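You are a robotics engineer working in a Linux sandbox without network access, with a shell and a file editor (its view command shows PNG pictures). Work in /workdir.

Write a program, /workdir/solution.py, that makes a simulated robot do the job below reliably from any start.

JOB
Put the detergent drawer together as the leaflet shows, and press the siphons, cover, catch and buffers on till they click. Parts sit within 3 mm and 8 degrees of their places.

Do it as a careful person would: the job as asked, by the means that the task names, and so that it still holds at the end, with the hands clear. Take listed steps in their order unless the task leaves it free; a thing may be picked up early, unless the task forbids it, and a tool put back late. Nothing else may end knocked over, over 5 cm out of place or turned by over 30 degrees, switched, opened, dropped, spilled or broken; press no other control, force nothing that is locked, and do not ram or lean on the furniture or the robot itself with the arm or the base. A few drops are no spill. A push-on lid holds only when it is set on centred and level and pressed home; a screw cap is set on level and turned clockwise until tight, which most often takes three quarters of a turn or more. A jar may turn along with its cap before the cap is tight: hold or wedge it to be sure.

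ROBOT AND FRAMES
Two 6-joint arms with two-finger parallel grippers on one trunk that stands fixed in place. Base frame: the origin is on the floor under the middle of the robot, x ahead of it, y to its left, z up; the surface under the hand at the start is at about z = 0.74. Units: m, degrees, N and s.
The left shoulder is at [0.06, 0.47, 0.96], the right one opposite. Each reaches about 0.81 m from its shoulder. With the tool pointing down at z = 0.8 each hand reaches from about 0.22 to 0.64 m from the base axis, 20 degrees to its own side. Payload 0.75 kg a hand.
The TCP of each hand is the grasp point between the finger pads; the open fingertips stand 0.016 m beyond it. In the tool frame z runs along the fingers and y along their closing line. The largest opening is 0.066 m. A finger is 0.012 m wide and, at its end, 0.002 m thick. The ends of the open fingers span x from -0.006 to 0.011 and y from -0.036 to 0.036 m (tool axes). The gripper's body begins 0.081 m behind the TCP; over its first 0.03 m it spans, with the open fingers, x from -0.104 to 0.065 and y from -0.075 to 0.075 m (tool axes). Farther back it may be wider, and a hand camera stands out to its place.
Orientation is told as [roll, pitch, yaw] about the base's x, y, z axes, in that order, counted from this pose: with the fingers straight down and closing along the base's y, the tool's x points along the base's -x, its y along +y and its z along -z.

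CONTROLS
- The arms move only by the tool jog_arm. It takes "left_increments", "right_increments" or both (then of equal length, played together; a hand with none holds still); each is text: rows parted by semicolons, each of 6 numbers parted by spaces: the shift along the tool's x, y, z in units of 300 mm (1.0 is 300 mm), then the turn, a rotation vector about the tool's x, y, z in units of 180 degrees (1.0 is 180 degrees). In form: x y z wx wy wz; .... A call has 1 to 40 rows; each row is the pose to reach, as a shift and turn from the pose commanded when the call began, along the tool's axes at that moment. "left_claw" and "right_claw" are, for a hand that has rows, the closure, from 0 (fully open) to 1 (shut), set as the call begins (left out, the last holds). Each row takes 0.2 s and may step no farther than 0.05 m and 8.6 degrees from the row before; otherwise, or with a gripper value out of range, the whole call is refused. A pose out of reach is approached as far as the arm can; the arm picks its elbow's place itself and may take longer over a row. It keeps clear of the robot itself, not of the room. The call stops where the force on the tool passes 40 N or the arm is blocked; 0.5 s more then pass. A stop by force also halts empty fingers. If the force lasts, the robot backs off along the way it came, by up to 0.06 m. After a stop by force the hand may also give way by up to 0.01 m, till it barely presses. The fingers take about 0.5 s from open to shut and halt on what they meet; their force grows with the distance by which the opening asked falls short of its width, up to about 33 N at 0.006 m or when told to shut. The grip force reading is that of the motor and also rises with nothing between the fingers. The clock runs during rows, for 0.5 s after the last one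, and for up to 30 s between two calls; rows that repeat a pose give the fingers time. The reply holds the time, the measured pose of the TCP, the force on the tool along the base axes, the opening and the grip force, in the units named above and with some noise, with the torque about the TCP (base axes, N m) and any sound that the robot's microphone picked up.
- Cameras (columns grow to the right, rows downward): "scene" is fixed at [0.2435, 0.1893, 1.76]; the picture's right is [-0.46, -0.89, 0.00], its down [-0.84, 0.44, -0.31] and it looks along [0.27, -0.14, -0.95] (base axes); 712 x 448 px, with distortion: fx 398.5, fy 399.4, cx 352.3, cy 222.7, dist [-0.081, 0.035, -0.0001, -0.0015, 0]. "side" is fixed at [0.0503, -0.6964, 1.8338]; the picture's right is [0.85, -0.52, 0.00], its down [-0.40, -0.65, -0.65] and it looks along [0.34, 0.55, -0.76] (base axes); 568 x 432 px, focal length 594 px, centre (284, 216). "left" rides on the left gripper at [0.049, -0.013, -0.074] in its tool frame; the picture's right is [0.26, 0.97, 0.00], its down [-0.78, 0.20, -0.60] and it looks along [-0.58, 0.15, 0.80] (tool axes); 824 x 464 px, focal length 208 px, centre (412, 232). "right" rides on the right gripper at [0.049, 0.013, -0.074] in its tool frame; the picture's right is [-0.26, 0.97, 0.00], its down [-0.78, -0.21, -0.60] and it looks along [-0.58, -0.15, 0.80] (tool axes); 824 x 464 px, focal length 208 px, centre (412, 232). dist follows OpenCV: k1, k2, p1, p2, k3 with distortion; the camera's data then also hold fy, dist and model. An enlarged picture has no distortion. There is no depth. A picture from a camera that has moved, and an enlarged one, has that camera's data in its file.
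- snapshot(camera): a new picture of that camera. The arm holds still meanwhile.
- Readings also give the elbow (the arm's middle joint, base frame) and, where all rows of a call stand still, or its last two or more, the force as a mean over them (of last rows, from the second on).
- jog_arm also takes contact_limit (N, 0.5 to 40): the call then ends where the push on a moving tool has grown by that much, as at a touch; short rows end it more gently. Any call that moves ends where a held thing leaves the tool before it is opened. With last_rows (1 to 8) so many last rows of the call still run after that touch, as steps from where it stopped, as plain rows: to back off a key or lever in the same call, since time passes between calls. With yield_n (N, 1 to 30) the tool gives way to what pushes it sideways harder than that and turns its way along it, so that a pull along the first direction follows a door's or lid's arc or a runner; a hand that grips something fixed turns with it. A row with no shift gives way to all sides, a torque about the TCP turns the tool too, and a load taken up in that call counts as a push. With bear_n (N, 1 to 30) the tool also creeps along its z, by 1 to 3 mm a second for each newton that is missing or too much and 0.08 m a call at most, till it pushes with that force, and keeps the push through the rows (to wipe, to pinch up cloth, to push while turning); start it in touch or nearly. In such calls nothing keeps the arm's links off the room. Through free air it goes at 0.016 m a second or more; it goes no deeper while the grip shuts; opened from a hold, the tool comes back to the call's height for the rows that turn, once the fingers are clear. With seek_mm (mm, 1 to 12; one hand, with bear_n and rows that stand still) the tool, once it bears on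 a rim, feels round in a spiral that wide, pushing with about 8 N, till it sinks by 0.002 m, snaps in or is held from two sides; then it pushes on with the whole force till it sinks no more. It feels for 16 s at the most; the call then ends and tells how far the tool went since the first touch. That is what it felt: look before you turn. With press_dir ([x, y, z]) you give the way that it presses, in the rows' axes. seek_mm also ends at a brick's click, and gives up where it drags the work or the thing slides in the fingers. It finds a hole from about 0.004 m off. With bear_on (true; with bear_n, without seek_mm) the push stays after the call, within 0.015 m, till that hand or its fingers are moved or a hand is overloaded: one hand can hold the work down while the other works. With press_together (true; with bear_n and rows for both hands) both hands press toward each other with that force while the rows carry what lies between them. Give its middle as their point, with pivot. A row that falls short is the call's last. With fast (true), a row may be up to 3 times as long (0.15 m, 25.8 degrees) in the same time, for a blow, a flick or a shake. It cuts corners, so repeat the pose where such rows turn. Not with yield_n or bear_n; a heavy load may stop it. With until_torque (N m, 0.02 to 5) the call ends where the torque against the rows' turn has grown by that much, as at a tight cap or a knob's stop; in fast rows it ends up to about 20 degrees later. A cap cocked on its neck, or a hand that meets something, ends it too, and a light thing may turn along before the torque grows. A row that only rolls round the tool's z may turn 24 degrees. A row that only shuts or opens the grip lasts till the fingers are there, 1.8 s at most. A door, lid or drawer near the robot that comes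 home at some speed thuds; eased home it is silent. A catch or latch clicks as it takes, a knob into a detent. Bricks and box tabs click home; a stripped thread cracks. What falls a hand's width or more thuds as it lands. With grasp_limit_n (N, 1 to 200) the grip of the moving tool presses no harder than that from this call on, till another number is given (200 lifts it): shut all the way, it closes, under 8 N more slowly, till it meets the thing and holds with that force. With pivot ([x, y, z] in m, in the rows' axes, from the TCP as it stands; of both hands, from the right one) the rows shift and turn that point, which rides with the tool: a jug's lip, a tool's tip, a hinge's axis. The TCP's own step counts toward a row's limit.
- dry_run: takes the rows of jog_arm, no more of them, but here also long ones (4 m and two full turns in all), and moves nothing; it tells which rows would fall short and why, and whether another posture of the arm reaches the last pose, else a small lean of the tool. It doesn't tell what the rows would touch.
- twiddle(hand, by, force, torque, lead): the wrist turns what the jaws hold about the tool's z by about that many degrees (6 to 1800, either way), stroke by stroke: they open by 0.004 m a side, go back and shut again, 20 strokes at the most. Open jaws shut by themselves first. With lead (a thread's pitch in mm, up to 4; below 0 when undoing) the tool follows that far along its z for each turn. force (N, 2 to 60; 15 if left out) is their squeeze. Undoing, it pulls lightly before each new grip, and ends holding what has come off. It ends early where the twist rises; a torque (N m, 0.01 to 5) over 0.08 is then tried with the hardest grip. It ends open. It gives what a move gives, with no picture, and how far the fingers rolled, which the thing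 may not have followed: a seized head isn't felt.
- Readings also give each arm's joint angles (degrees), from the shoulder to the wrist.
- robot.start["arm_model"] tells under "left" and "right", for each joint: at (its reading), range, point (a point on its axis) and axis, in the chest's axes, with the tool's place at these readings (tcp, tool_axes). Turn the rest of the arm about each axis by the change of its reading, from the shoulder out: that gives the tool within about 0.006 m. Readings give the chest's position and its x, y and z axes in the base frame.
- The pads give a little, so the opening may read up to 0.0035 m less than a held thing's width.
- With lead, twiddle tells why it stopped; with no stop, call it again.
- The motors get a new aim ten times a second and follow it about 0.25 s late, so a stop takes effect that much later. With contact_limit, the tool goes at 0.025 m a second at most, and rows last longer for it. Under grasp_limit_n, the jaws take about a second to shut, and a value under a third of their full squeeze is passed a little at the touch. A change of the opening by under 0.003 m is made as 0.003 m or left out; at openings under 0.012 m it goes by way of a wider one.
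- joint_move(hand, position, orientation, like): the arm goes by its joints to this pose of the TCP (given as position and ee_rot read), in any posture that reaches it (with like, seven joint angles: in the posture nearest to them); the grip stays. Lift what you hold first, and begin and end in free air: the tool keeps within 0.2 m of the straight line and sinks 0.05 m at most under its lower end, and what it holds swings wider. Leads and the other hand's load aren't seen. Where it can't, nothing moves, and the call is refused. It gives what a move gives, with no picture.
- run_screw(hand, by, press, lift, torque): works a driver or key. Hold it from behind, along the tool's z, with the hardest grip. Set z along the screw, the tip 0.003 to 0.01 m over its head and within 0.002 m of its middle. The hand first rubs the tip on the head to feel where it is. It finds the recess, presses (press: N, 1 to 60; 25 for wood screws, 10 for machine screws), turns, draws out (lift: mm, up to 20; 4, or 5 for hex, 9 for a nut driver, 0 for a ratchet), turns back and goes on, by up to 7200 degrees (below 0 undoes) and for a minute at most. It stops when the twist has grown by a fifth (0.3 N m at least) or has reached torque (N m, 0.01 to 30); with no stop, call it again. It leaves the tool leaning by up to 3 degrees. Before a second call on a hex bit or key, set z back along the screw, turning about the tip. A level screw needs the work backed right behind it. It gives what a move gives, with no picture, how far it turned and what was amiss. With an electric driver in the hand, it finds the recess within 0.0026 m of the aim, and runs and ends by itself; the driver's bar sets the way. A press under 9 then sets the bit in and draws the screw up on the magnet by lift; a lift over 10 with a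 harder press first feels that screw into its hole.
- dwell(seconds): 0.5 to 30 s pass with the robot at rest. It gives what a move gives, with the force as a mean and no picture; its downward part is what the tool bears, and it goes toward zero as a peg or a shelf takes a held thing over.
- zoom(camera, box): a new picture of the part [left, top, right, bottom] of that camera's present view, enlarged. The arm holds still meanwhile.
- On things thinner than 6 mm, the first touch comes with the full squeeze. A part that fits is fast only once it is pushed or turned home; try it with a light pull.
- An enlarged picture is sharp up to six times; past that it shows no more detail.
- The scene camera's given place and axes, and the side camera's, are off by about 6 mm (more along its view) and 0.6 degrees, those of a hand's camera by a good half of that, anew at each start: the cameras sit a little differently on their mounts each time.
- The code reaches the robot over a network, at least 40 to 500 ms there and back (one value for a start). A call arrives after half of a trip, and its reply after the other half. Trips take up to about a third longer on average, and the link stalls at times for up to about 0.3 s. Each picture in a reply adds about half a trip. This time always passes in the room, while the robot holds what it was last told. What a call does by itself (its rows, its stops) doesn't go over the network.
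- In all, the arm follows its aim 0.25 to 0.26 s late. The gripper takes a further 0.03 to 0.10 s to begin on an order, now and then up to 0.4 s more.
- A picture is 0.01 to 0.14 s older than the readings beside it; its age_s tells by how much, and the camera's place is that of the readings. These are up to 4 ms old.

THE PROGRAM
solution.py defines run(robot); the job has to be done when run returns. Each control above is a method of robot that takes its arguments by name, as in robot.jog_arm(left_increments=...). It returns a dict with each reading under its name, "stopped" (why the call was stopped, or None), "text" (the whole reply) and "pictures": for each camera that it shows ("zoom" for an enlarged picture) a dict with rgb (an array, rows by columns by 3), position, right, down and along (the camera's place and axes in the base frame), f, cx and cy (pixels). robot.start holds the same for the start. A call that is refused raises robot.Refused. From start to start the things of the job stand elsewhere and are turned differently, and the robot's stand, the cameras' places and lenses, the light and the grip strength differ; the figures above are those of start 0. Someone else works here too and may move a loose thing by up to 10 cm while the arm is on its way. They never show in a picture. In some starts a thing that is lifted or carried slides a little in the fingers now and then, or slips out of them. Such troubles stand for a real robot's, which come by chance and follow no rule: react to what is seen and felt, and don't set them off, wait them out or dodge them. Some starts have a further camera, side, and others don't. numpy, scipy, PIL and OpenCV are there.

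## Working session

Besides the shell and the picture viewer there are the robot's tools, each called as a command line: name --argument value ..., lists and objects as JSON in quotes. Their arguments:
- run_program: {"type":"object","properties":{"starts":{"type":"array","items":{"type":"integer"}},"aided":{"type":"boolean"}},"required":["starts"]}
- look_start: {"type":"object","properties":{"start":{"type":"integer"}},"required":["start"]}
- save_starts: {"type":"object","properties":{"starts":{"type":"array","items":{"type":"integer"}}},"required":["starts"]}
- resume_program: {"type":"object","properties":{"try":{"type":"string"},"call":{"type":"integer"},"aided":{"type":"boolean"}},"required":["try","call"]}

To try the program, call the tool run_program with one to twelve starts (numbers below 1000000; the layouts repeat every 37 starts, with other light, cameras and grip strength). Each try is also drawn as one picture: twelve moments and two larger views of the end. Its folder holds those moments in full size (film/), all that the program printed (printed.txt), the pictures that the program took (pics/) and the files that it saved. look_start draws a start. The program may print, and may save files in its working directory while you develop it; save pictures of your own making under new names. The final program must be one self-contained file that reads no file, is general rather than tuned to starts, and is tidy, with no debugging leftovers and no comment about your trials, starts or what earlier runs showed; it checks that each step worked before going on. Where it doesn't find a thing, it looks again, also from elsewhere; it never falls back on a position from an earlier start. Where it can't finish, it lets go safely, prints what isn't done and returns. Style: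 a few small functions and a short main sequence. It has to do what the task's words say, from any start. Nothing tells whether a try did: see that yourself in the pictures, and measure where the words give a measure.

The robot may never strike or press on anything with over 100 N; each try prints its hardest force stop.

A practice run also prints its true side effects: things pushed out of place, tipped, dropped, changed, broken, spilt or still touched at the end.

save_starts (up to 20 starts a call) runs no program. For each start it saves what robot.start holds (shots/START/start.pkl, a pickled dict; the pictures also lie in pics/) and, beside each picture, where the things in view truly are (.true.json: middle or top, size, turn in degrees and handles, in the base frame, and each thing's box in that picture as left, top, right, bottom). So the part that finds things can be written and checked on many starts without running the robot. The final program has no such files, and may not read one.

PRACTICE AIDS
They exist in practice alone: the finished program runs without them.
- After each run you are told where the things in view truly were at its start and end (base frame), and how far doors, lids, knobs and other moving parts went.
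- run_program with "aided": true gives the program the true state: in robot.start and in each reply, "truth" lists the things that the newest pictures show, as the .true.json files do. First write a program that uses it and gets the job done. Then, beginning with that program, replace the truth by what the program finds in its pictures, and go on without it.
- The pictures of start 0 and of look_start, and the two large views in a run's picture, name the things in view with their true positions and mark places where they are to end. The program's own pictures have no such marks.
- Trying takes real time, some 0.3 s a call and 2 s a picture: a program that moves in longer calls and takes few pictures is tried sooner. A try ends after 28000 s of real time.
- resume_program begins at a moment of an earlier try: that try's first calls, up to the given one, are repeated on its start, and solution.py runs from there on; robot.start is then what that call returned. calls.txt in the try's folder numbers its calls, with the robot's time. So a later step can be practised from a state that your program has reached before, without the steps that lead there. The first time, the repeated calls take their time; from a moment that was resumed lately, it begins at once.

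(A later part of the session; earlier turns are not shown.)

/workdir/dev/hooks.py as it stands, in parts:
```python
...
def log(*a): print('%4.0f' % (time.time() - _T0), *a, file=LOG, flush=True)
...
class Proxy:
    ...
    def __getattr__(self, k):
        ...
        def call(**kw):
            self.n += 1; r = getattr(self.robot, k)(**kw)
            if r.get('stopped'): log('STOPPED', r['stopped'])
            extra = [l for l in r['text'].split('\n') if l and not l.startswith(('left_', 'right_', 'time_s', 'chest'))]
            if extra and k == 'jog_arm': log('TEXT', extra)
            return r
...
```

```bash
cd /workdir && grep -n 'CHECKPOINT cal' runs/018_start3/log.txt; awk '/CHECKPOINT cal/{f=1} f' runs/018_start3/log.txt | sed 's/  */ /g; s/\[ /[/g' | cut -c1-150 | sed 's/ dq.*F / F /; s/ dq.*//' | head -130
```

```text
104: 151 CHECKPOINT cal call 60
 151 CHECKPOINT cal call 60
 153 TEXT ["left joints allow a turn about the tool's z of: [150.0, -200.0]"]
 157 TEXT ["left joints allow a turn about the tool's z of: [120.0, -220.0]"]
 160 TEXT ["left joints allow a turn about the tool's z of: [120.0, -220.0]"]
 160 move l 26 q [-44. 56. 43. -5. 75. 49.] err [-0.3 -1.3 -2.3]
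 162 fit 52 fit s0.67 n582 [-1.2 -0.2 0.9] [0.3 0.5 -0.2] 0.4s
 162 fit 53 fit s0.68 n585 [-0. 0. 0.] [0. 0.1 0. ] 0.3s
 164 TEXT ["left joints allow a turn about the tool's z of: [120.0, -220.0]"]
 164 move l 2 q [-44. 58. 44. -5. 73. 49.] err [0.1 -0.2 3.5]
 165 TEXT ["left joints allow a turn about the tool's z of: [120.0, -220.0]"]
 165 move l 2 q [-44. 59. 44. -5. 71. 49.] err [-1.2 0.7 -2.5]
 167 TEXT ["left joints allow a turn about the tool's z of: [120.0, -220.0]"]
 167 move l 1 q [-44. 59. 44. -5. 71. 49.] err [-1.1 0.2 -0.9]
 168 TEXT ["left joints allow a turn about the tool's z of: [120.0, -220.0]"]
 168 move l 1 q [-44. 59. 44. -5. 71. 49.] err [-1.5 1.7 -2.9]
 170 TEXT ["left joints allow a turn about the tool's z of: [120.0, -220.0]"]
 170 move l 1 q [-44. 59. 44. -5. 71. 49.] err [0.5 0.1 0.3]
 172 TEXT ["left joints allow a turn about the tool's z of: [120.0, -220.0]"]
 174 TEXT ["left joints allow a turn about the tool's z of: [120.0, -220.0]"]
 174 move l 1 q [-44. 59. 44. -5. 71. 49.] err [0. -0. 0.] F [5.0, -3.9, 3.1]
 182 TEXT ["left joints allow a turn about the tool's z of: [130.0, -210.0]"]
 182 move l 18 q [-55. 39. 84. -5. 50. 39.] err [9.6 3.3 -3.1] F [9.3, -10.8, 0.5]
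 184 TEXT ["left joints allow a turn about the tool's z of: [130.0, -210.0]"]
 184 move l 1 q [-55. 39. 84. -5. 50. 39.] err [8.8 3.1 -2.8]
 188 TEXT ["left joints allow a turn about the tool's z of: [130.0, -210.0]"]
 188 move l 1 q [-55. 39. 84. -5. 50. 39.] err [2.1 -0.4 -3. ]
 190 TEXT ["left joints allow a turn about the tool's z of: [130.0, -210.0]"]
 190 move l 1 q [-55. 40. 84. -5. 49. 39.] err [0.6 -1.7 4.7] F [-2.0, 2.2, 6.0]
 192 TEXT ["left joints allow a turn about the tool's z of: [130.0, -210.0]"]
 194 TEXT ["left joints allow a turn about the tool's z of: [130.0, -210.0]"]
 197 TEXT ["left joints allow a turn about the tool's z of: [130.0, -210.0]"]
 197 move l 4 q [-55. 35. 82. -5. 55. 38.] err [-1.9 1.1 -7.7]
 201 TEXT ["left joints allow a turn about the tool's z of: [150.0, -190.0]"]
 203 TEXT ["left joints allow a turn about the tool's z of: [150.0, -200.0]"]
 203 move l 25 q [24. -31. 121. -0. 90. 24.] err [1.2 1.3 7.8]
 204 fit 54 measure drawer s0.82 n672 [2.5 0.5 0.7] [0.2 -1.6 0.8] 0.3s
 205 fit 55 measure drawer s0.49 n375 [2.5 0.5 1.1] [-0.2 -1.2 0.8] 0.3s
 205 CHECKPOINT drag call 81
 205 PLAN far divider left cost 1.7 lean 0 [2.5 0. 46. ] 0.004
 206 TEXT ["left joints allow a turn about the tool's z of: [150.0, -200.0]"]
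 210 TEXT ["left joints allow a turn about the tool's z of: [190.0, -160.0]"]
 210 TEXT ["left joints allow a turn about the tool's z of: [190.0, -160.0]"]
 210 move l 21 q [-25. 42. 70. 1. 68. -16.] err [-1.2 1.1 -0. ]
 211 fit 56 fit s0.76 n184 [0.8 0.2 2.6] [-0.2 -0. 0. ] 0.1s
 211 fit 57 fit s0.77 n172 [-0.2 -0.1 0.6] [-0.1 0. 0. ] 0.1s
 214 TEXT ["left joints allow a turn about the tool's z of: [190.0, -160.0]"]
 214 move l 3 q [-25. 44. 71. 1. 64. -16.] err [-0.2 -1.8 1.3]
 215 TEXT ["left joints allow a turn about the tool's z of: [190.0, -160.0]"]
 215 move l 2 q [-25. 45. 72. 1. 62. -16.] err [0. -0.4 0.8]
 218 TEXT ["left joints allow a turn about the tool's z of: [190.0, -160.0]"]
 220 TEXT ["left joints allow a turn about the tool's z of: [190.0, -160.0]"]
 220 move l 6 q [-25. 39. 68. 0. 72. -16.] err [-1.9 0.7 -12.3] F [14.6, -6.9, -3.8]
 221 fit 58 fit s0.77 n136 [-0.2 -0.1 -0. ] [0.4 0.2 0.2] 0.1s
 227 TEXT ["left joints allow a turn about the tool's z of: [310.0, -30.0]"]
 228 TEXT ["left joints allow a turn about the tool's z of: [310.0, -30.0]"]
 228 move l 22 q [-51. 55. 38. 2. 85. -141.] err [1.5 1.4 -3. ]
 229 fit 59 fit s0.73 n202 [0.3 1. 0.5] [0. -0.5 -0. ] 0.2s
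 229 fit 60 fit s0.73 n203 [0. 0. 0.1] [0. -0.1 -0. ] 0.2s
 232 TEXT ["left joints allow a turn about the tool's z of: [310.0, -30.0]"]
 232 move l 2 q [-51. 55. 42. 2. 81. -142.] err [-1.2 2.7 -10.3]
 233 fit 61 fit s0.65 n64 [-0.2 0.3 -0.2] [0.5 0.2 0.3] 0.1s
 234 fit 62 fit s0.74 n211 [-0.6 0.3 -0.1] [0.1 -0.1 0. ] 0.2s
 234 fit 63 fit s0.74 n214 [0. 0. 0.] [0. -0. 0.] 0.2s
 239 TEXT ["left joints allow a turn about the tool's z of: [310.0, -30.0]"]
 239 move l 1 q [-51. 54. 45. 2. 79. -141.] err [-0.8 -0.2 -7.1]
 241 TEXT ["left joints allow a turn about the tool's z of: [310.0, -30.0]"]
 241 move l 1 q [-51. 54. 45. 2. 79. -141.] err [-0.7 0.7 -5.3]
 244 TEXT ["left joints allow a turn about the tool's z of: [310.0, -30.0]"]
 244 move l 1 q [-51. 54. 45. 2. 79. -141.] err [-0.4 -0.1 -0.3]
 249 TEXT ["left joints allow a turn about the tool's z of: [310.0, -30.0]"]
 249 move l 4 q [-51. 55. 45. 2. 77. -141.] err [2.3 -0.4 7.3] F [-9.4, 13.1, -0.2]
 249 tap [-0.84 -2.79 43.2 ] depth 0.8
 251 TEXT ["left joints allow a turn about the tool's z of: [310.0, -30.0]"]
 251 move l 1 q [-51. 54. 44. 2. 80. -141.] err [-0.7 -0.8 3.4] F [-6.0, 8.1, -3.0]
 252 fit 64 fit s0.65 n68 [0. -0.3 0.6] [-1. 0. -0.6] 0.1s
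 254 fit 65 fit s0.73 n204 [-3.5 -0.1 -0.8] [-0. -0.1 1.2] 0.2s
 254 fit 66 fit s0.73 n204 [-0. 0. -0.] [-0. -0. 0.] 0.1s
 257 TEXT ["left joints allow a turn about the tool's z of: [310.0, -30.0]"]
 257 move l 1 q [-52. 54. 45. 3. 79. -144.] err [-0.7 -2.2 7.8]
 260 TEXT ["left joints allow a turn about the tool's z of: [310.0, -30.0]"]
 260 move l 1 q [-52. 54. 45. 3. 79. -144.] err [-0.2 0.7 -3.7]
 263 TEXT ["left joints allow a turn about the tool's z of: [310.0, -30.0]"]
 263 move l 1 q [-52. 54. 45. 3. 79. -144.] err [0.1 -0.1 1.1]
 267 TEXT ["left joints allow a turn about the tool's z of: [310.0, -30.0]"]
 267 move l 5 q [-52. 55. 45. 3. 78. -144.] err [0.6 -0.5 0.6] F [9.0, -11.0, 0.1]
 267 tap [-0.62 -0.66 36.59] depth 7.4
 272 TEXT ["left joints allow a turn about the tool's z of: [320.0, -30.0]"]
 272 move l 7 q [-52. 58. 46. 3. 74. -144.] err [0.4 -1.4 5.1] F [11.1, -14.4, 3.1]
 272 lowered [1.39 -2.35 3.19 -0.57 -0.36 -0.25]
 275 TEXT ["left joints allow a turn about the tool's z of: [310.0, -30.0]"]
 277 TEXT ["left joints allow a turn about the tool's z of: [310.0, -30.0]"]
 280 TEXT ["left joints allow a turn about the tool's z of: [310.0, -30.0]"]
 280 move l 4 q [-52. 55. 44. 3. 78. -144.] err [-0.5 0.7 -0.2]
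 280 CHECKPOINT far divider call 111
 280 PLAN near divider left cost 0.2 lean 0 [2.5 0. 46. ] 0.004
 284 TEXT ["left joints allow a turn about the tool's z of: [310.0, -30.0]"]
 288 TEXT ["left joints allow a turn about the tool's z of: [180.0, -160.0]"]
 288 TEXT ["left joints allow a turn about the tool's z of: [180.0, -160.0]"]
 288 move l 22 q [-20. 39. 74. 1. 66. -11.] err [1.1 -0.8 2.7]
 289 fit 67 fit s0.73 n204 [1.3 0.7 3. ] [-0.3 -0.1 0.2] 0.1s
 289 fit 68 fit s0.74 n192 [3.4 -0.6 1. ] [-0. 0. 0.] 0.1s
 292 TEXT ["left joints allow a turn about the tool's z of: [180.0, -160.0]"]
 292 move l 3 q [-20. 42. 74. 1. 63. -11.] err [-0.2 -0.5 2.7]
 294 TEXT ["left joints allow a turn about the tool's z of: [180.0, -160.0]"]
 294 move l 2 q [-20. 44. 75. 1. 61. -11.] err [1.3 -0.4 1.6]
 296 TEXT ["left joints allow a turn about the tool's z of: [180.0, -160.0]"]
 296 move l 1 q [-20. 44. 75. 1. 61. -11.] err [0.2 -0.2 0.6]
 299 TEXT ["left joints allow a turn about the tool's z of: [180.0, -160.0]"]
 303 TEXT ["left joints allow a turn about the tool's z of: [180.0, -160.0]"]
 303 move l 6 q [-20. 38. 71. 0. 70. -11.] err [-2. 1. -4.5] F [-1.7, 0.4, -3.9]
 304 fit 69 fit s0.75 n134 [0.2 -0.2 -0.2] [0.3 -0.3 0.1] 0.1s
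 313 TEXT ["left joints allow a turn about the tool's z of: [140.0, -200.0]"]
 313 move l 19 q [-55. 47. 53. 3. 78. 33.] err [-1.6 1.9 -2.9]
 314 fit 70 fit s0.73 n215 [0.7 -3.2 1. ] [0. 0.3 -0.2] 0.2s
 315 fit 71 fit s0.73 n215 [-0. -0. 0.1] [-0. 0.1 -0. ] 0.2s
 319 TEXT ["left joints allow a turn about the tool's z of: [140.0, -200.0]"]
 319 move l 2 q [-55. 49. 53. 2. 76. 33.] err [0. -0.1 -1. ]
 320 fit 72 fit s0.39 n40 [0.2 -0.1 -0.3] [0.1 -0.1 0.1] 0.1s
 321 fit 73 fit s0.74 n231 [0.1 0.1 -0.2] [0.1 0. 0. ] 0.2s
 322 fit 74 fit s0.74 n233 [-0. 0. -0.] [0. 0. 0.] 0.2s
 324 TEXT ["left joints allow a turn about the tool's z of: [140.0, -200.0]"]
 324 move l 1 q [-55. 50. 53. 2. 76. 33.] err [0.3 0.8 -0.6]
 326 TEXT ["left joints allow a turn about the tool's z of: [140.0, -200.0]"]
 326 move l 1 q [-55. 50. 53. 2. 76. 33.] err [1.4 0. 0.1]
 328 TEXT ["left joints allow a turn about the tool's z of: [140.0, -200.0]"]
 328 move l 1 q [-55. 50. 53. 2. 76. 33.] err [0.4 0.2 0. ]
 331 TEXT ["left joints allow a turn about the tool's z of: [140.0, -200.0]"]
 331 move l 5 q [-55. 51. 54. 2. 74. 33.] err [-0.4 0.5 -1.3] F [0.5, -2.2, -0.6]
 331 tap [-0.75 -0.57 34.77] depth 9.2
 335 TEXT ["left joints allow a turn about the tool's z of: [140.0, -200.0]"]
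```

View /workdir/runs/018_start3/film.png

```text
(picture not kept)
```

```bash
cd /workdir && cat > dev/lg.sh <<'EOF'
#!/bin/bash
# lg.sh RUN FROM [N] [TO]: compact log from a pattern on
awk -v a="$2" -v b="${4:-ZZZZ}" '$0~a{f=1} f{print} f&&$0~b{exit}' /workdir/runs/$1/log.txt | grep -v 'joints allow' | sed 's/  */ /g; s/\[ /[/g; s/\. / /g; s/\.\]/]/g; s/ [0-9.]*s$//' | cut -c1-170 | head -${3:-60}
EOF
chmod +x dev/lg.sh; sed -i "s/if l and not l.startswith((/if l and 'joints allow' not in l and not l.startswith((/" dev/hooks.py; dev/lg.sh 018_start3 ' 331 +tap' 70
```

```text
 331 tap [-0.75 -0.57 34.77] depth 9.2
 335 move l 7 q [-55 54 55 2 70 33] err [2.1 -8.6 24.8] dq [-0.37 -1.87 -1.25 0.14 0.98 -0.03] F [-9.0, 12.6, 16.9]
 335 lowered [2.64 -9.24 22.72 -1.39 -1.12 -0.36]
 340 move l 3 q [-55 50 52 2 75 33] err [0.1 -0.8 0.4] dq [-0.02 -0.03 -0.02 -0.04 -0.18 -0.08] 
 340 CHECKPOINT near divider call 134
 341 PLAN green gate right cost 3.8 lean -20 [-0 0.39 66.87] 0.02
 347 move l 27 q [24 -31 121 0 90 24] err [-1.8 -1.3 4.4] dq [-0.16 -1.41 0.08 0.02 -0.1 -0.06] 
 358 move r 25 q [30 60 37 -14 68 41] err [-0.3 0.8 -2.6] dq [0.09 0.73 -1.01 0.01 0.69 0.04] 
 359 fit 75 fit s0.61 n72 [0.5 0.9 2.2] [-0.4 -0.6 -0.5]
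 359 fit 76 fit s0.62 n72 [0 -0 0.1] [-0.1 -0.1 0 ]
 361 move r 1 q [30 60 38 -15 65 43] err [-2.5 -2.9 -7.6] dq [-0.14 0.21 0.88 0.07 -0.2 -0.04] 
 362 move r 1 q [30 60 38 -15 65 43] err [-1.3 -0.9 -4.1] dq [-0 0.37 -0.05 0.01 0.27 0.13] 
 364 move r 1 q [30 60 38 -15 65 43] err [-1.5 -0.2 -5.5] dq [-0.02 0.26 0.44 0.21 -0.31 -0.16] 
 365 move r 1 q [30 60 38 -15 65 43] err [-0.7 0 -0.9] dq [-0.02 0.19 -0.3 0.23 0.39 -0.35] 
 368 move r 2 q [30 61 39 -15 63 43] err [1.8 0.3 6.3] dq [-0.01 -0.61 0.15 -0.21 -0.21 0.2 ] 
 369 move r 1 q [30 61 39 -15 63 43] err [-2 -0.1 -3.4] dq [0.01 0.12 0.3 0.29 0.06 0.09] 
 371 move r 1 q [30 61 39 -15 63 43] err [-1.4 -0.7 -2.4] dq [0.01 0.14 0.09 -0 0.23 0.19] 
 372 move r 1 q [30 61 39 -15 63 43] err [1.1 0.4 3.3] dq [-0 0.17 -0.98 0.05 0.75 -0.28] 
 373 move r 1 q [30 61 39 -15 63 43] err [1.3 1.4 2.3] dq [0.04 0.12 -0.61 0.05 0.14 0.21] 
 379 move r 7 q [30 58 30 -14 74 40] err [-2.1 0.1 -2.4] dq [0.05 -0.31 0.96 0.15 -0.27 -0.15] F [-12.1, -7.7, -2.6]
 380 fit 77 fit s0.57 n95 [-1.1 -0.1 -2 ] [-0.4 -0 -0.1]
 390 move r 22 q [53 34 75 13 55 -43] err [-2.1 -2.1 -6.4] dq [0.09 0.32 0.55 -0.17 -0.1 0.13] 
 392 fit 78 fit s0.70 n199 [2.4 -2.4 -1.2] [-0.4 -0.3 0.1]
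 392 fit 79 fit s0.70 n198 [0 0 -0.1] [-0 -0 0]
 396 move r 2 q [53 36 77 13 52 -44] err [-3.2 4 4.7] dq [0.5 -0.44 -0.03 0.08 -0.21 -0.14] 
 397 fit 80 fit s0.59 n168 [0 0.2 0 ] [0.2 -0.1 -0.1]
 399 fit 81 fit s0.74 n208 [-3.6 -1.4 0.1] [0 0.1 1.9]
 399 fit 82 fit s0.74 n212 [-0.1 -0.1 0 ] [0 0 0.1]
 403 move r 1 q [53 36 78 14 52 -47] err [-3.2 4.4 4.1] dq [0.51 -0.37 -0.02 0.21 -0.34 -0.21] 
 407 move r 1 q [53 36 78 14 52 -47] err [1 -0.6 -1.2] dq [-0.16 0.15 0.01 0.18 -0.09 -0.28] 
 412 move r 1 q [53 36 78 14 52 -47] err [0.2 -0.7 0 ] dq [0.05 -0.19 0.33 -0.32 -0.35 0.24] 
 415 move r 1 q [53 36 78 14 52 -47] err [-2.1 -2.6 -2.1] dq [-0.03 -0.22 0.77 0.17 -0.1 -0.14] 
 422 move r 1 q [53 36 78 14 52 -47] err [-1.9 -2.5 -3.4] dq [-0.03 0.03 0.53 0.08 0.08 -0.36] 
 432 move r 4 q [53 37 78 14 50 -47] err [-1.6 0.3 -1.1] dq [0.13 0.12 -0.03 0.03 0.18 0.42] F [1.6, 4.0, -0.9]
 432 tap [2.05 -0.22 34.92] depth 9.1
 441 move r 7 q [53 41 79 15 46 -49] err [1.7 2.4 2.4] dq [0.01 0.06 -0.55 -0.02 0.04 0.42] F [5.3, 7.7, -2.1]
 441 lowered [-0.14 2.87 0.3 0.17 0.2 -0.59]
 451 move r 3 q [53 38 78 14 50 -47] err [1.1 -2.1 -2.1] dq [-0.15 0.06 0.26 -0.23 -0.18 0.14] 
 451 CHECKPOINT green gate call 168
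 451 PLAN yellow baffle right cost 5.9 lean -36 [-0 2.68 66.44] 0.02
 459 move r 22 q [30 60 41 -27 51 49] err [0.3 -5.8 -5.8] dq [-0.44 0.28 0.36 -0 0.01 0.28] 
 459 fit 83 fit s0.31 n49 [-9.2 0.3 1.3] [-0.1 -0.5 3.8]
 460 fit 84 fit s0.34 n48 [0.3 0 -0 ] [0 -0.2 -0.2]
 460 Traceback (most recent call last):
 File "solution.py", line 1304, in run
 assemble(arms, world, part); checkpoint(part.name, robot, world, scene, arms)
 ~~~~~~~~^^^^^^^^^^^^^^^^^^^
 File "solution.py", line 1229, in assemble
 carry(arms, world, plan, part)
 ~~~~~^^^^^^^^^^^^^^^^^^^^^^^^^
 File "solution.py", line 1175, in carry
 pick(plan.arm, world, part, plan)
 ~~~~^^^^^^^^^^^^^^^^^^^^^^^^^^^^^
 File "solution.py", line 1084, in pick
 take_hold(arm, world, part, plan)
 ~~~~~~~~~^^^^^^^^^^^^^^^^^^^^^^^^
 File "solution.py", line 1073, in take_hold
 look_at(arm, world, thing, spread_of((4, 4, 1.5), (0.3, 0.3, 3 * (thing.turns > 0))))
 ~~~~~~~^^^^^^^^^^^^^^^^^^^^^^^^^^^^^^^^^^^^^^^^^^^^^^^^^^^^^^^^^^^^^^^^^^^^^^^^^^^^^^
 File "solution.py", line 1052, in look_at
 raise Trouble(f'the {thing.name} is not where it was')
<run_path>.Trouble: the yellow baffle is not where it was
```

```bash
cd /workdir; wc -l src/* dev/*; cat src/00_head* src/10_shapes* src/30_things*
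```

```text
    70 src/00_head.py
    55 src/10_shapes.py
   188 src/20_vision.py
   130 src/30_things.py
   198 src/40_survey.py
   187 src/50_arm.py
   138 src/60_plan.py
    67 src/70_calibrate.py
   197 src/80_skills.py
    23 dev/all.py
    34 dev/base0.py
     3 dev/build.sh
    35 dev/dimfit.py
    91 dev/dims0.py
    19 dev/e1.py
    24 dev/e2.py
    34 dev/e3.py
    24 dev/e4.py
    55 dev/hooks.py
    25 dev/kin0.py
     3 dev/lg.sh
     8 dev/m1.py
    22 dev/m2.py
    13 dev/mont.py
    22 dev/p1.py
     3 dev/s1.py
    10 dev/s2.py
    15 dev/s3.py
    14 dev/s4.py
    12 dev/t1.py
    13 dev/t10.py
    33 dev/t11.py
     9 dev/t12.py
    13 dev/t2.py
     9 dev/t3.py
    17 dev/t4.py
    25 dev/t5.py
    20 dev/t6.py
     7 dev/t7.py
    35 dev/t8.py
    10 dev/t9.py
     9 dev/tri.py
    18 dev/vt.py
  1937 total
"""Assemble the detergent drawer with two arms.

Known shapes are fitted to the edges in the pictures. The scene camera finds the parts; the hand
cameras calibrate the arms on the drawer, and measure each part in the fingers and over its seat.
Lengths are metres unless a name or a comment says mm; poses are 4 x 4 matrices.
"""
import collections
import itertools

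import cv2
import numpy as np
from scipy.ndimage import gaussian_filter1d, maximum_filter, maximum_filter1d
from scipy.optimize import least_squares
from scipy.spatial import ConvexHull, cKDTree
from scipy.spatial.transform import Rotation

MM = 0.001
DEG = np.pi / 180
X, Y, Z = np.eye(3)


class Trouble(Exception):
    """A step that did not work."""


# ---------------------------------------------------------------- poses

def rot(vector):
    return Rotation.from_rotvec(vector).as_matrix()


def rotvec(matrix):
    return Rotation.from_matrix(matrix).as_rotvec()


def pose(position=(0, 0, 0), rotation=np.eye(3)):
    T = np.eye(4)
    T[:3, :3], T[:3, 3] = rotation, position
    return T


def inv(T):
    return pose(-T[:3, :3].T @ T[:3, 3], T[:3, :3].T)


def apply(T, points):
    return np.asarray(points) @ T[:3, :3].T + T[:3, 3]


def unit(v):
    return v / np.maximum(np.linalg.norm(v, axis=-1, keepdims=True), 1e-12)


def nudged(T, step):
    """T shifted by step[:3] and turned about its own origin by step[3:], in the outer axes."""
    return pose(T[:3, 3] + step[:3], rot(step[3:]) @ T[:3, :3])


def shifted(T, shift):
    return pose(T[:3, 3] + shift, T[:3, :3])


def gap(A, B):
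    """The step that nudges B onto A."""
    return np.r_[A[:3, 3] - B[:3, 3], rotvec(A[:3, :3] @ B[:3, :3].T)]


def yaw_of(T):
    return np.arctan2(T[1, 0], T[0, 0])


# ---------------------------------------------------------------- shapes

class Solid:
    """A convex solid, from its corner points in mm."""

    def __init__(self, corners, colour, sharp=True):
        self.corners = np.asarray(corners, float) * MM
        self.colour, self.sharp = np.array(colour, float), sharp
        hull = ConvexHull(self.corners)
        self.planes = hull.equations[np.unique(hull.equations.round(6), axis=0, return_index=True)[1]]
        face, corner = np.nonzero(hull.neighbors > np.arange(len(hull.neighbors))[:, None])
        sides = np.stack([hull.equations[face, :3], hull.equations[hull.neighbors[face, corner], :3]], 1)
        ends = np.stack([hull.simplices[face, (corner + 1) % 3], hull.simplices[face, (corner + 2) % 3]], 1)
        bent = (sides[:, 0] * sides[:, 1]).sum(1) < 1 - 1e-6
        self.ends, self.sides = ends[bent], sides[bent]
        self.centre = (self.corners.min(0) + self.corners.max(0)) / 2
        self.radius = np.linalg.norm(self.corners - self.centre, axis=1).max()

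    def outline(self, eye):
        """Corner numbers of the silhouette edges and the sharp edges seen from the eye."""
        facing = np.einsum('nk,nsk->ns', eye - self.corners[self.ends[:, 0]], self.sides) > 0
        crease = self.sharp & ((self.sides[:, 0] * self.sides[:, 1]).sum(1) < 0.6)
        return self.ends[(facing[:, 0] != facing[:, 1]) | (facing.all(1) & crease)]

    def hit(self, eye, rays):
        """Numbers of the rays that meet the solid, how far along, and the normals there."""
        to_centre = self.centre - eye
        near = np.nonzero(to_centre @ to_centre - (rays @ to_centre) ** 2 < self.radius ** 2)[0]
        slope = rays[near] @ self.planes[:, :3].T + 1e-12
        reach = -(self.planes[:, :3] @ eye + self.planes[:, 3]) / slope
        enter = np.where(slope < 0, reach, -np.inf)
        first = enter.max(1)
        met = (first > 0) & (first < np.where(slope > 0, reach, np.inf).min(1))
        return near[met], first[met], self.planes[enter[met].argmax(1), :3]

    def distance(self, points):
        """A lower bound of the points' distances from the solid; negative inside it."""
        return (points @ self.planes[:, :3].T + self.planes[:, 3]).max(1)


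def box(xs, ys, zs, colour, fillet=0):
    corners = np.array(list(itertools.product(xs, ys, zs)), float)
    if not fillet:
        return Solid(corners, colour)
    outward = np.sign(corners - corners.mean(0))
    octant = unit(np.array([v for v in itertools.product(range(4), repeat=3) if sum(v) == 3], float))
    return Solid((corners[:, None] + fillet * outward[:, None] * (octant - 1)).reshape(-1, 3), colour, False)


def lathe(x, y, profile, colour, sharp=True):
    """An upright round solid, from (radius, height) pairs."""
    turns = np.arange(32) * np.pi / 16
    return Solid([(x + r * np.cos(a), y + r * np.sin(a), z) for r, z in profile for a in turns], colour, sharp)


# ---------------------------------------------------------------- the things of the job (mm)

GREY, WHITE, DARK, BLACK = (140, 143, 146), (228, 228, 224), (48, 50, 53), (28, 28, 28)
PINK, BLUE, GREEN, YELLOW = (225, 100, 155), (65, 145, 220), (80, 185, 105), (220, 190, 50)
ORANGE, STEEL, TEAL, WOOD = (245, 140, 50), (125, 129, 134), (25, 70, 72), (150, 112, 72)
TABLE = 0.74
SIDES = (-1, 1)


class Thing:
    """Something on the table. Its origin lies in its underside, which rests base mm above the table.

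    Its main colour shows in patches up to patchy mm apart.
    """

    def __init__(self, name, solids, grips=(), turns=1, base=0, patchy=4):
        self.name, self.solids, self.grips, self.turns = name, solids, grips, turns
        self.base, self.patchy = base * MM, patchy * MM
        self.corners = np.concatenate([solid.corners for solid in solids])
        self.radius = np.linalg.norm(self.corners[:, :2], axis=1).max()
        self.height = self.corners[:, 2].max()
        self.pose = None


class Part(Thing):
    """A thing with a seat (x, y, z, yaw) in the drawer, whose guides it meets at the height entry.

    turns is the number of its turns about z that look alike, 0 if it is round.
    A grip is (x, y, z) of the pinch, the yaw of the closing line, and the width there.
    """

    def __init__(self, name, solids, turns, seat, entry, grips, clicks=False, early=0, **looks):
        super().__init__(name, solids, grips, turns, **looks)
        self.seat = pose(np.array(seat[:3]) * MM, rot(seat[3] * DEG * Z))
        self.entry, self.clicks, self.early = (entry - seat[2]) * MM, clicks, early * MM
        self.seated = False


def rib(middle, span, bottom, top, across=False):
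    """A guide rib with a roof-like top, thin along x (or along y, if across)."""
    section = [(middle + side * half, z) for side in SIDES for half, z in ((1.75, bottom), (1.75, top - 1.5), (0.55, top))]
    return Solid([(v, u, z) if across else (u, v, z) for u, z in section for v in span], WHITE)


def post(x, y, radius, bottom, top, chamfer, colour=WHITE):
    return lathe(x, y, [(radius, bottom), (radius, top - chamfer[1]), (radius - chamfer[0], top)], colour)


def drawer_shape():
    """x points to the drawer's rear, y to its far side."""
    solids = [box((-115, 115), (-70, 70), (0, 4), WHITE), box((-138, -114), (-60, 60), (0, 4.3), WHITE),
              box((114, 141), (-64, 64), (31.4, 35.8), WHITE),
              post(-62, 0, 4.3, 4, 38, (1.1, 2), PINK), post(84, 0, 4.3, 4, 38, (1.1, 2), BLUE),
              post(48, 0, 3.5, 4, 60, (0.9, 1.5))]
    for s in SIDES:
        solids += [box((-115, 115), (s * 70, s * 67.4), (0, 50), WHITE), box((s * 115, s * 112.4), (-70, 70), (0, 50), WHITE),
                   post(-128, s * 45, 4, 4.3, 43.5, (2.2, 3.5)), rib(73 + s * 31.4, (61, 67.4), 4, 48)]
        solids += [rib(-s * 20 + t * 4.1, (s * 61, s * 67.4), 4, 48) for t in SIDES]
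        solids += [rib(t * 20 + u * 4.1, (s * 106, s * 112.4), 4, 48, True) for t in SIDES for u in SIDES]
    solids += [post(128, y, 3.5, 35.8, 46, (0.9, 1.6)) for y in (-50, 0, 50)]
    return solids + [box((x - 1.8, x + 1.8), (s * 35, s * 53), (4, 4.1), (100, 105, 112))
                     for x, s in ((-66, 1), (-53.7, -1), (-46.3, -1))]


def holder_shape(half, slots, clips):
    """A board with slots along x, each between pairs of clips."""
    return [box((-half[0], half[0]), (-half[1], half[1]), (0, 5), WOOD)] + [
        box(clip, (slot + s * 2.45, slot + s * 7), (1, 16), WOOD) for slot in slots for clip in clips for s in SIDES]


def divider(name, y, yaw):
    solids = [box((-111.5, 111.5), (-2, 2), (0, 46), WHITE)] + [rib(20 + s * 4.15, (-7, 0), 0, 43.5) for s in SIDES]
    grips = [(x, 0, 38, 90, 4) for x in (0, -20, -40, 45, -60, 62)]
    return Part(name, solids, 1, (0, y, 4, yaw), 48, grips, base=5)


def gate(name, colour, x, y):
    solids = [box((-22, 22), (-2, 2), (0, 46), colour), box((-10, 10), (-2, 2), (45, 62), colour)]
    return Part(name, solids, 2, (x, y, 4, 90), 48, [(0, 0, 57, 90, 4), (0, 0, 58.5, 0, 20)], base=5)


def siphon(name, colour, x):
    return Part(name, [post(0, 0, 8, 0, 40, (1.2, 2), colour)], 0, (x, 0, 4, 0), 38, [(0, 0, 35, 0, 16)], clicks=True, early=12)


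def buffer(name, y):
    return Part(name, [post(0, 0, 9, 0, 16, (1.5, 3), BLACK)], 0, (128, y, 36, 0), 46, [(0, 0, 11.5, 0, 18)], clicks=True)


def parts_in_order():
    """The parts in the order of the leaflet."""
    cover = [box((-38, 38), (-22, 22), (0, 2.5), BLUE), box((-26, -10), (-8, 8), (1, 18), BLUE)]
    sieve = [box((-29, 29), (-21.5, 21.5), (0, 43), STEEL), box((-4, 4), (-18, 18), (2, 61), STEEL),
             box((-25.8, 25.8), (-18.3, 18.3), (2, 43.05), DARK)]
    front = [box((-11, 11), (-84, 84), (0, 60), WHITE), box((-21, -11), (-40, 40), (39, 47), TEAL),
             box((-11.2, -10), (-66, 66), (12, 30), TEAL)]
    catch = [box((-10, 10), (-14, 14), (0, 17), ORANGE, fillet=1.5)]
    return [divider('far divider', 20, 180), divider('near divider', -20, 0),
            gate('green gate', GREEN, 20, -44.5), gate('yellow baffle', YELLOW, -20, 44.5),
            siphon('pink siphon', PINK, -62), siphon('blue siphon', BLUE, 84),
            Part('cover', cover, 1, (48, 0, 50, 0), 60, [(-18, 0, 14, yaw, 16) for yaw in (0, 90)], clicks=True),
            Part('sieve', sieve, 2, (73, 44.5, 4, 0), 50, [(0, 0, 56, 0, 8)], patchy=16),
            buffer('far buffer', 50), buffer('near buffer', -50),
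            Part('catch', catch, 2, (128, 0, 36, 0), 46, [(0, 0, 12, 90, 28)], clicks=True),
            Part('front', front, 1, (-128, 0, 4, 0), 44, [(0, y, 58, 0, 22) for y in (0, -20, 20, -40, 40)])]


class World:
    """All things, each with the pose at which it was last seen."""

    def __init__(self):
        self.drawer = Thing('drawer', drawer_shape(), [(x, -68.7, 44, 90, 2.6) for x in (-5, -25, 45)], base=3, patchy=14)
        self.mat = Thing('mat', [box((-164.7, 164.7), (-94.7, 94.7), (0, 3), DARK)], turns=2)
        self.holders = [Thing('divider holder', holder_shape((90, 45), (-24, 24), ((-84, -66), (66, 84))), turns=2, patchy=36),
                        Thing('gate holder', holder_shape((28, 45), (-24, 24), ((-15, 15),)), turns=2, patchy=24)]
        self.leaflet = Thing('leaflet', [Solid([(x, y, z) for x, z in ((0, 0), (135, 290), (170, 0)) for y in (-210, 210)], WHITE)])
        self.parts = parts_in_order()
        self.things = [self.leaflet, self.drawer, self.mat] + self.holders + self.parts

    def others(self, *left_out):
        """Solids and poses of the things whose places are known."""
        return [(t.solids, t.pose) for t in self.things if t.pose is not None and t not in left_out]

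    def put(self, thing, T):
        """Note a thing's new pose; the parts that sit in the drawer go with it."""
        for part in self.parts if thing is self.drawer else ():
            if part.seated:
                part.pose = T @ inv(thing.pose) @ part.pose
        thing.pose = T
```

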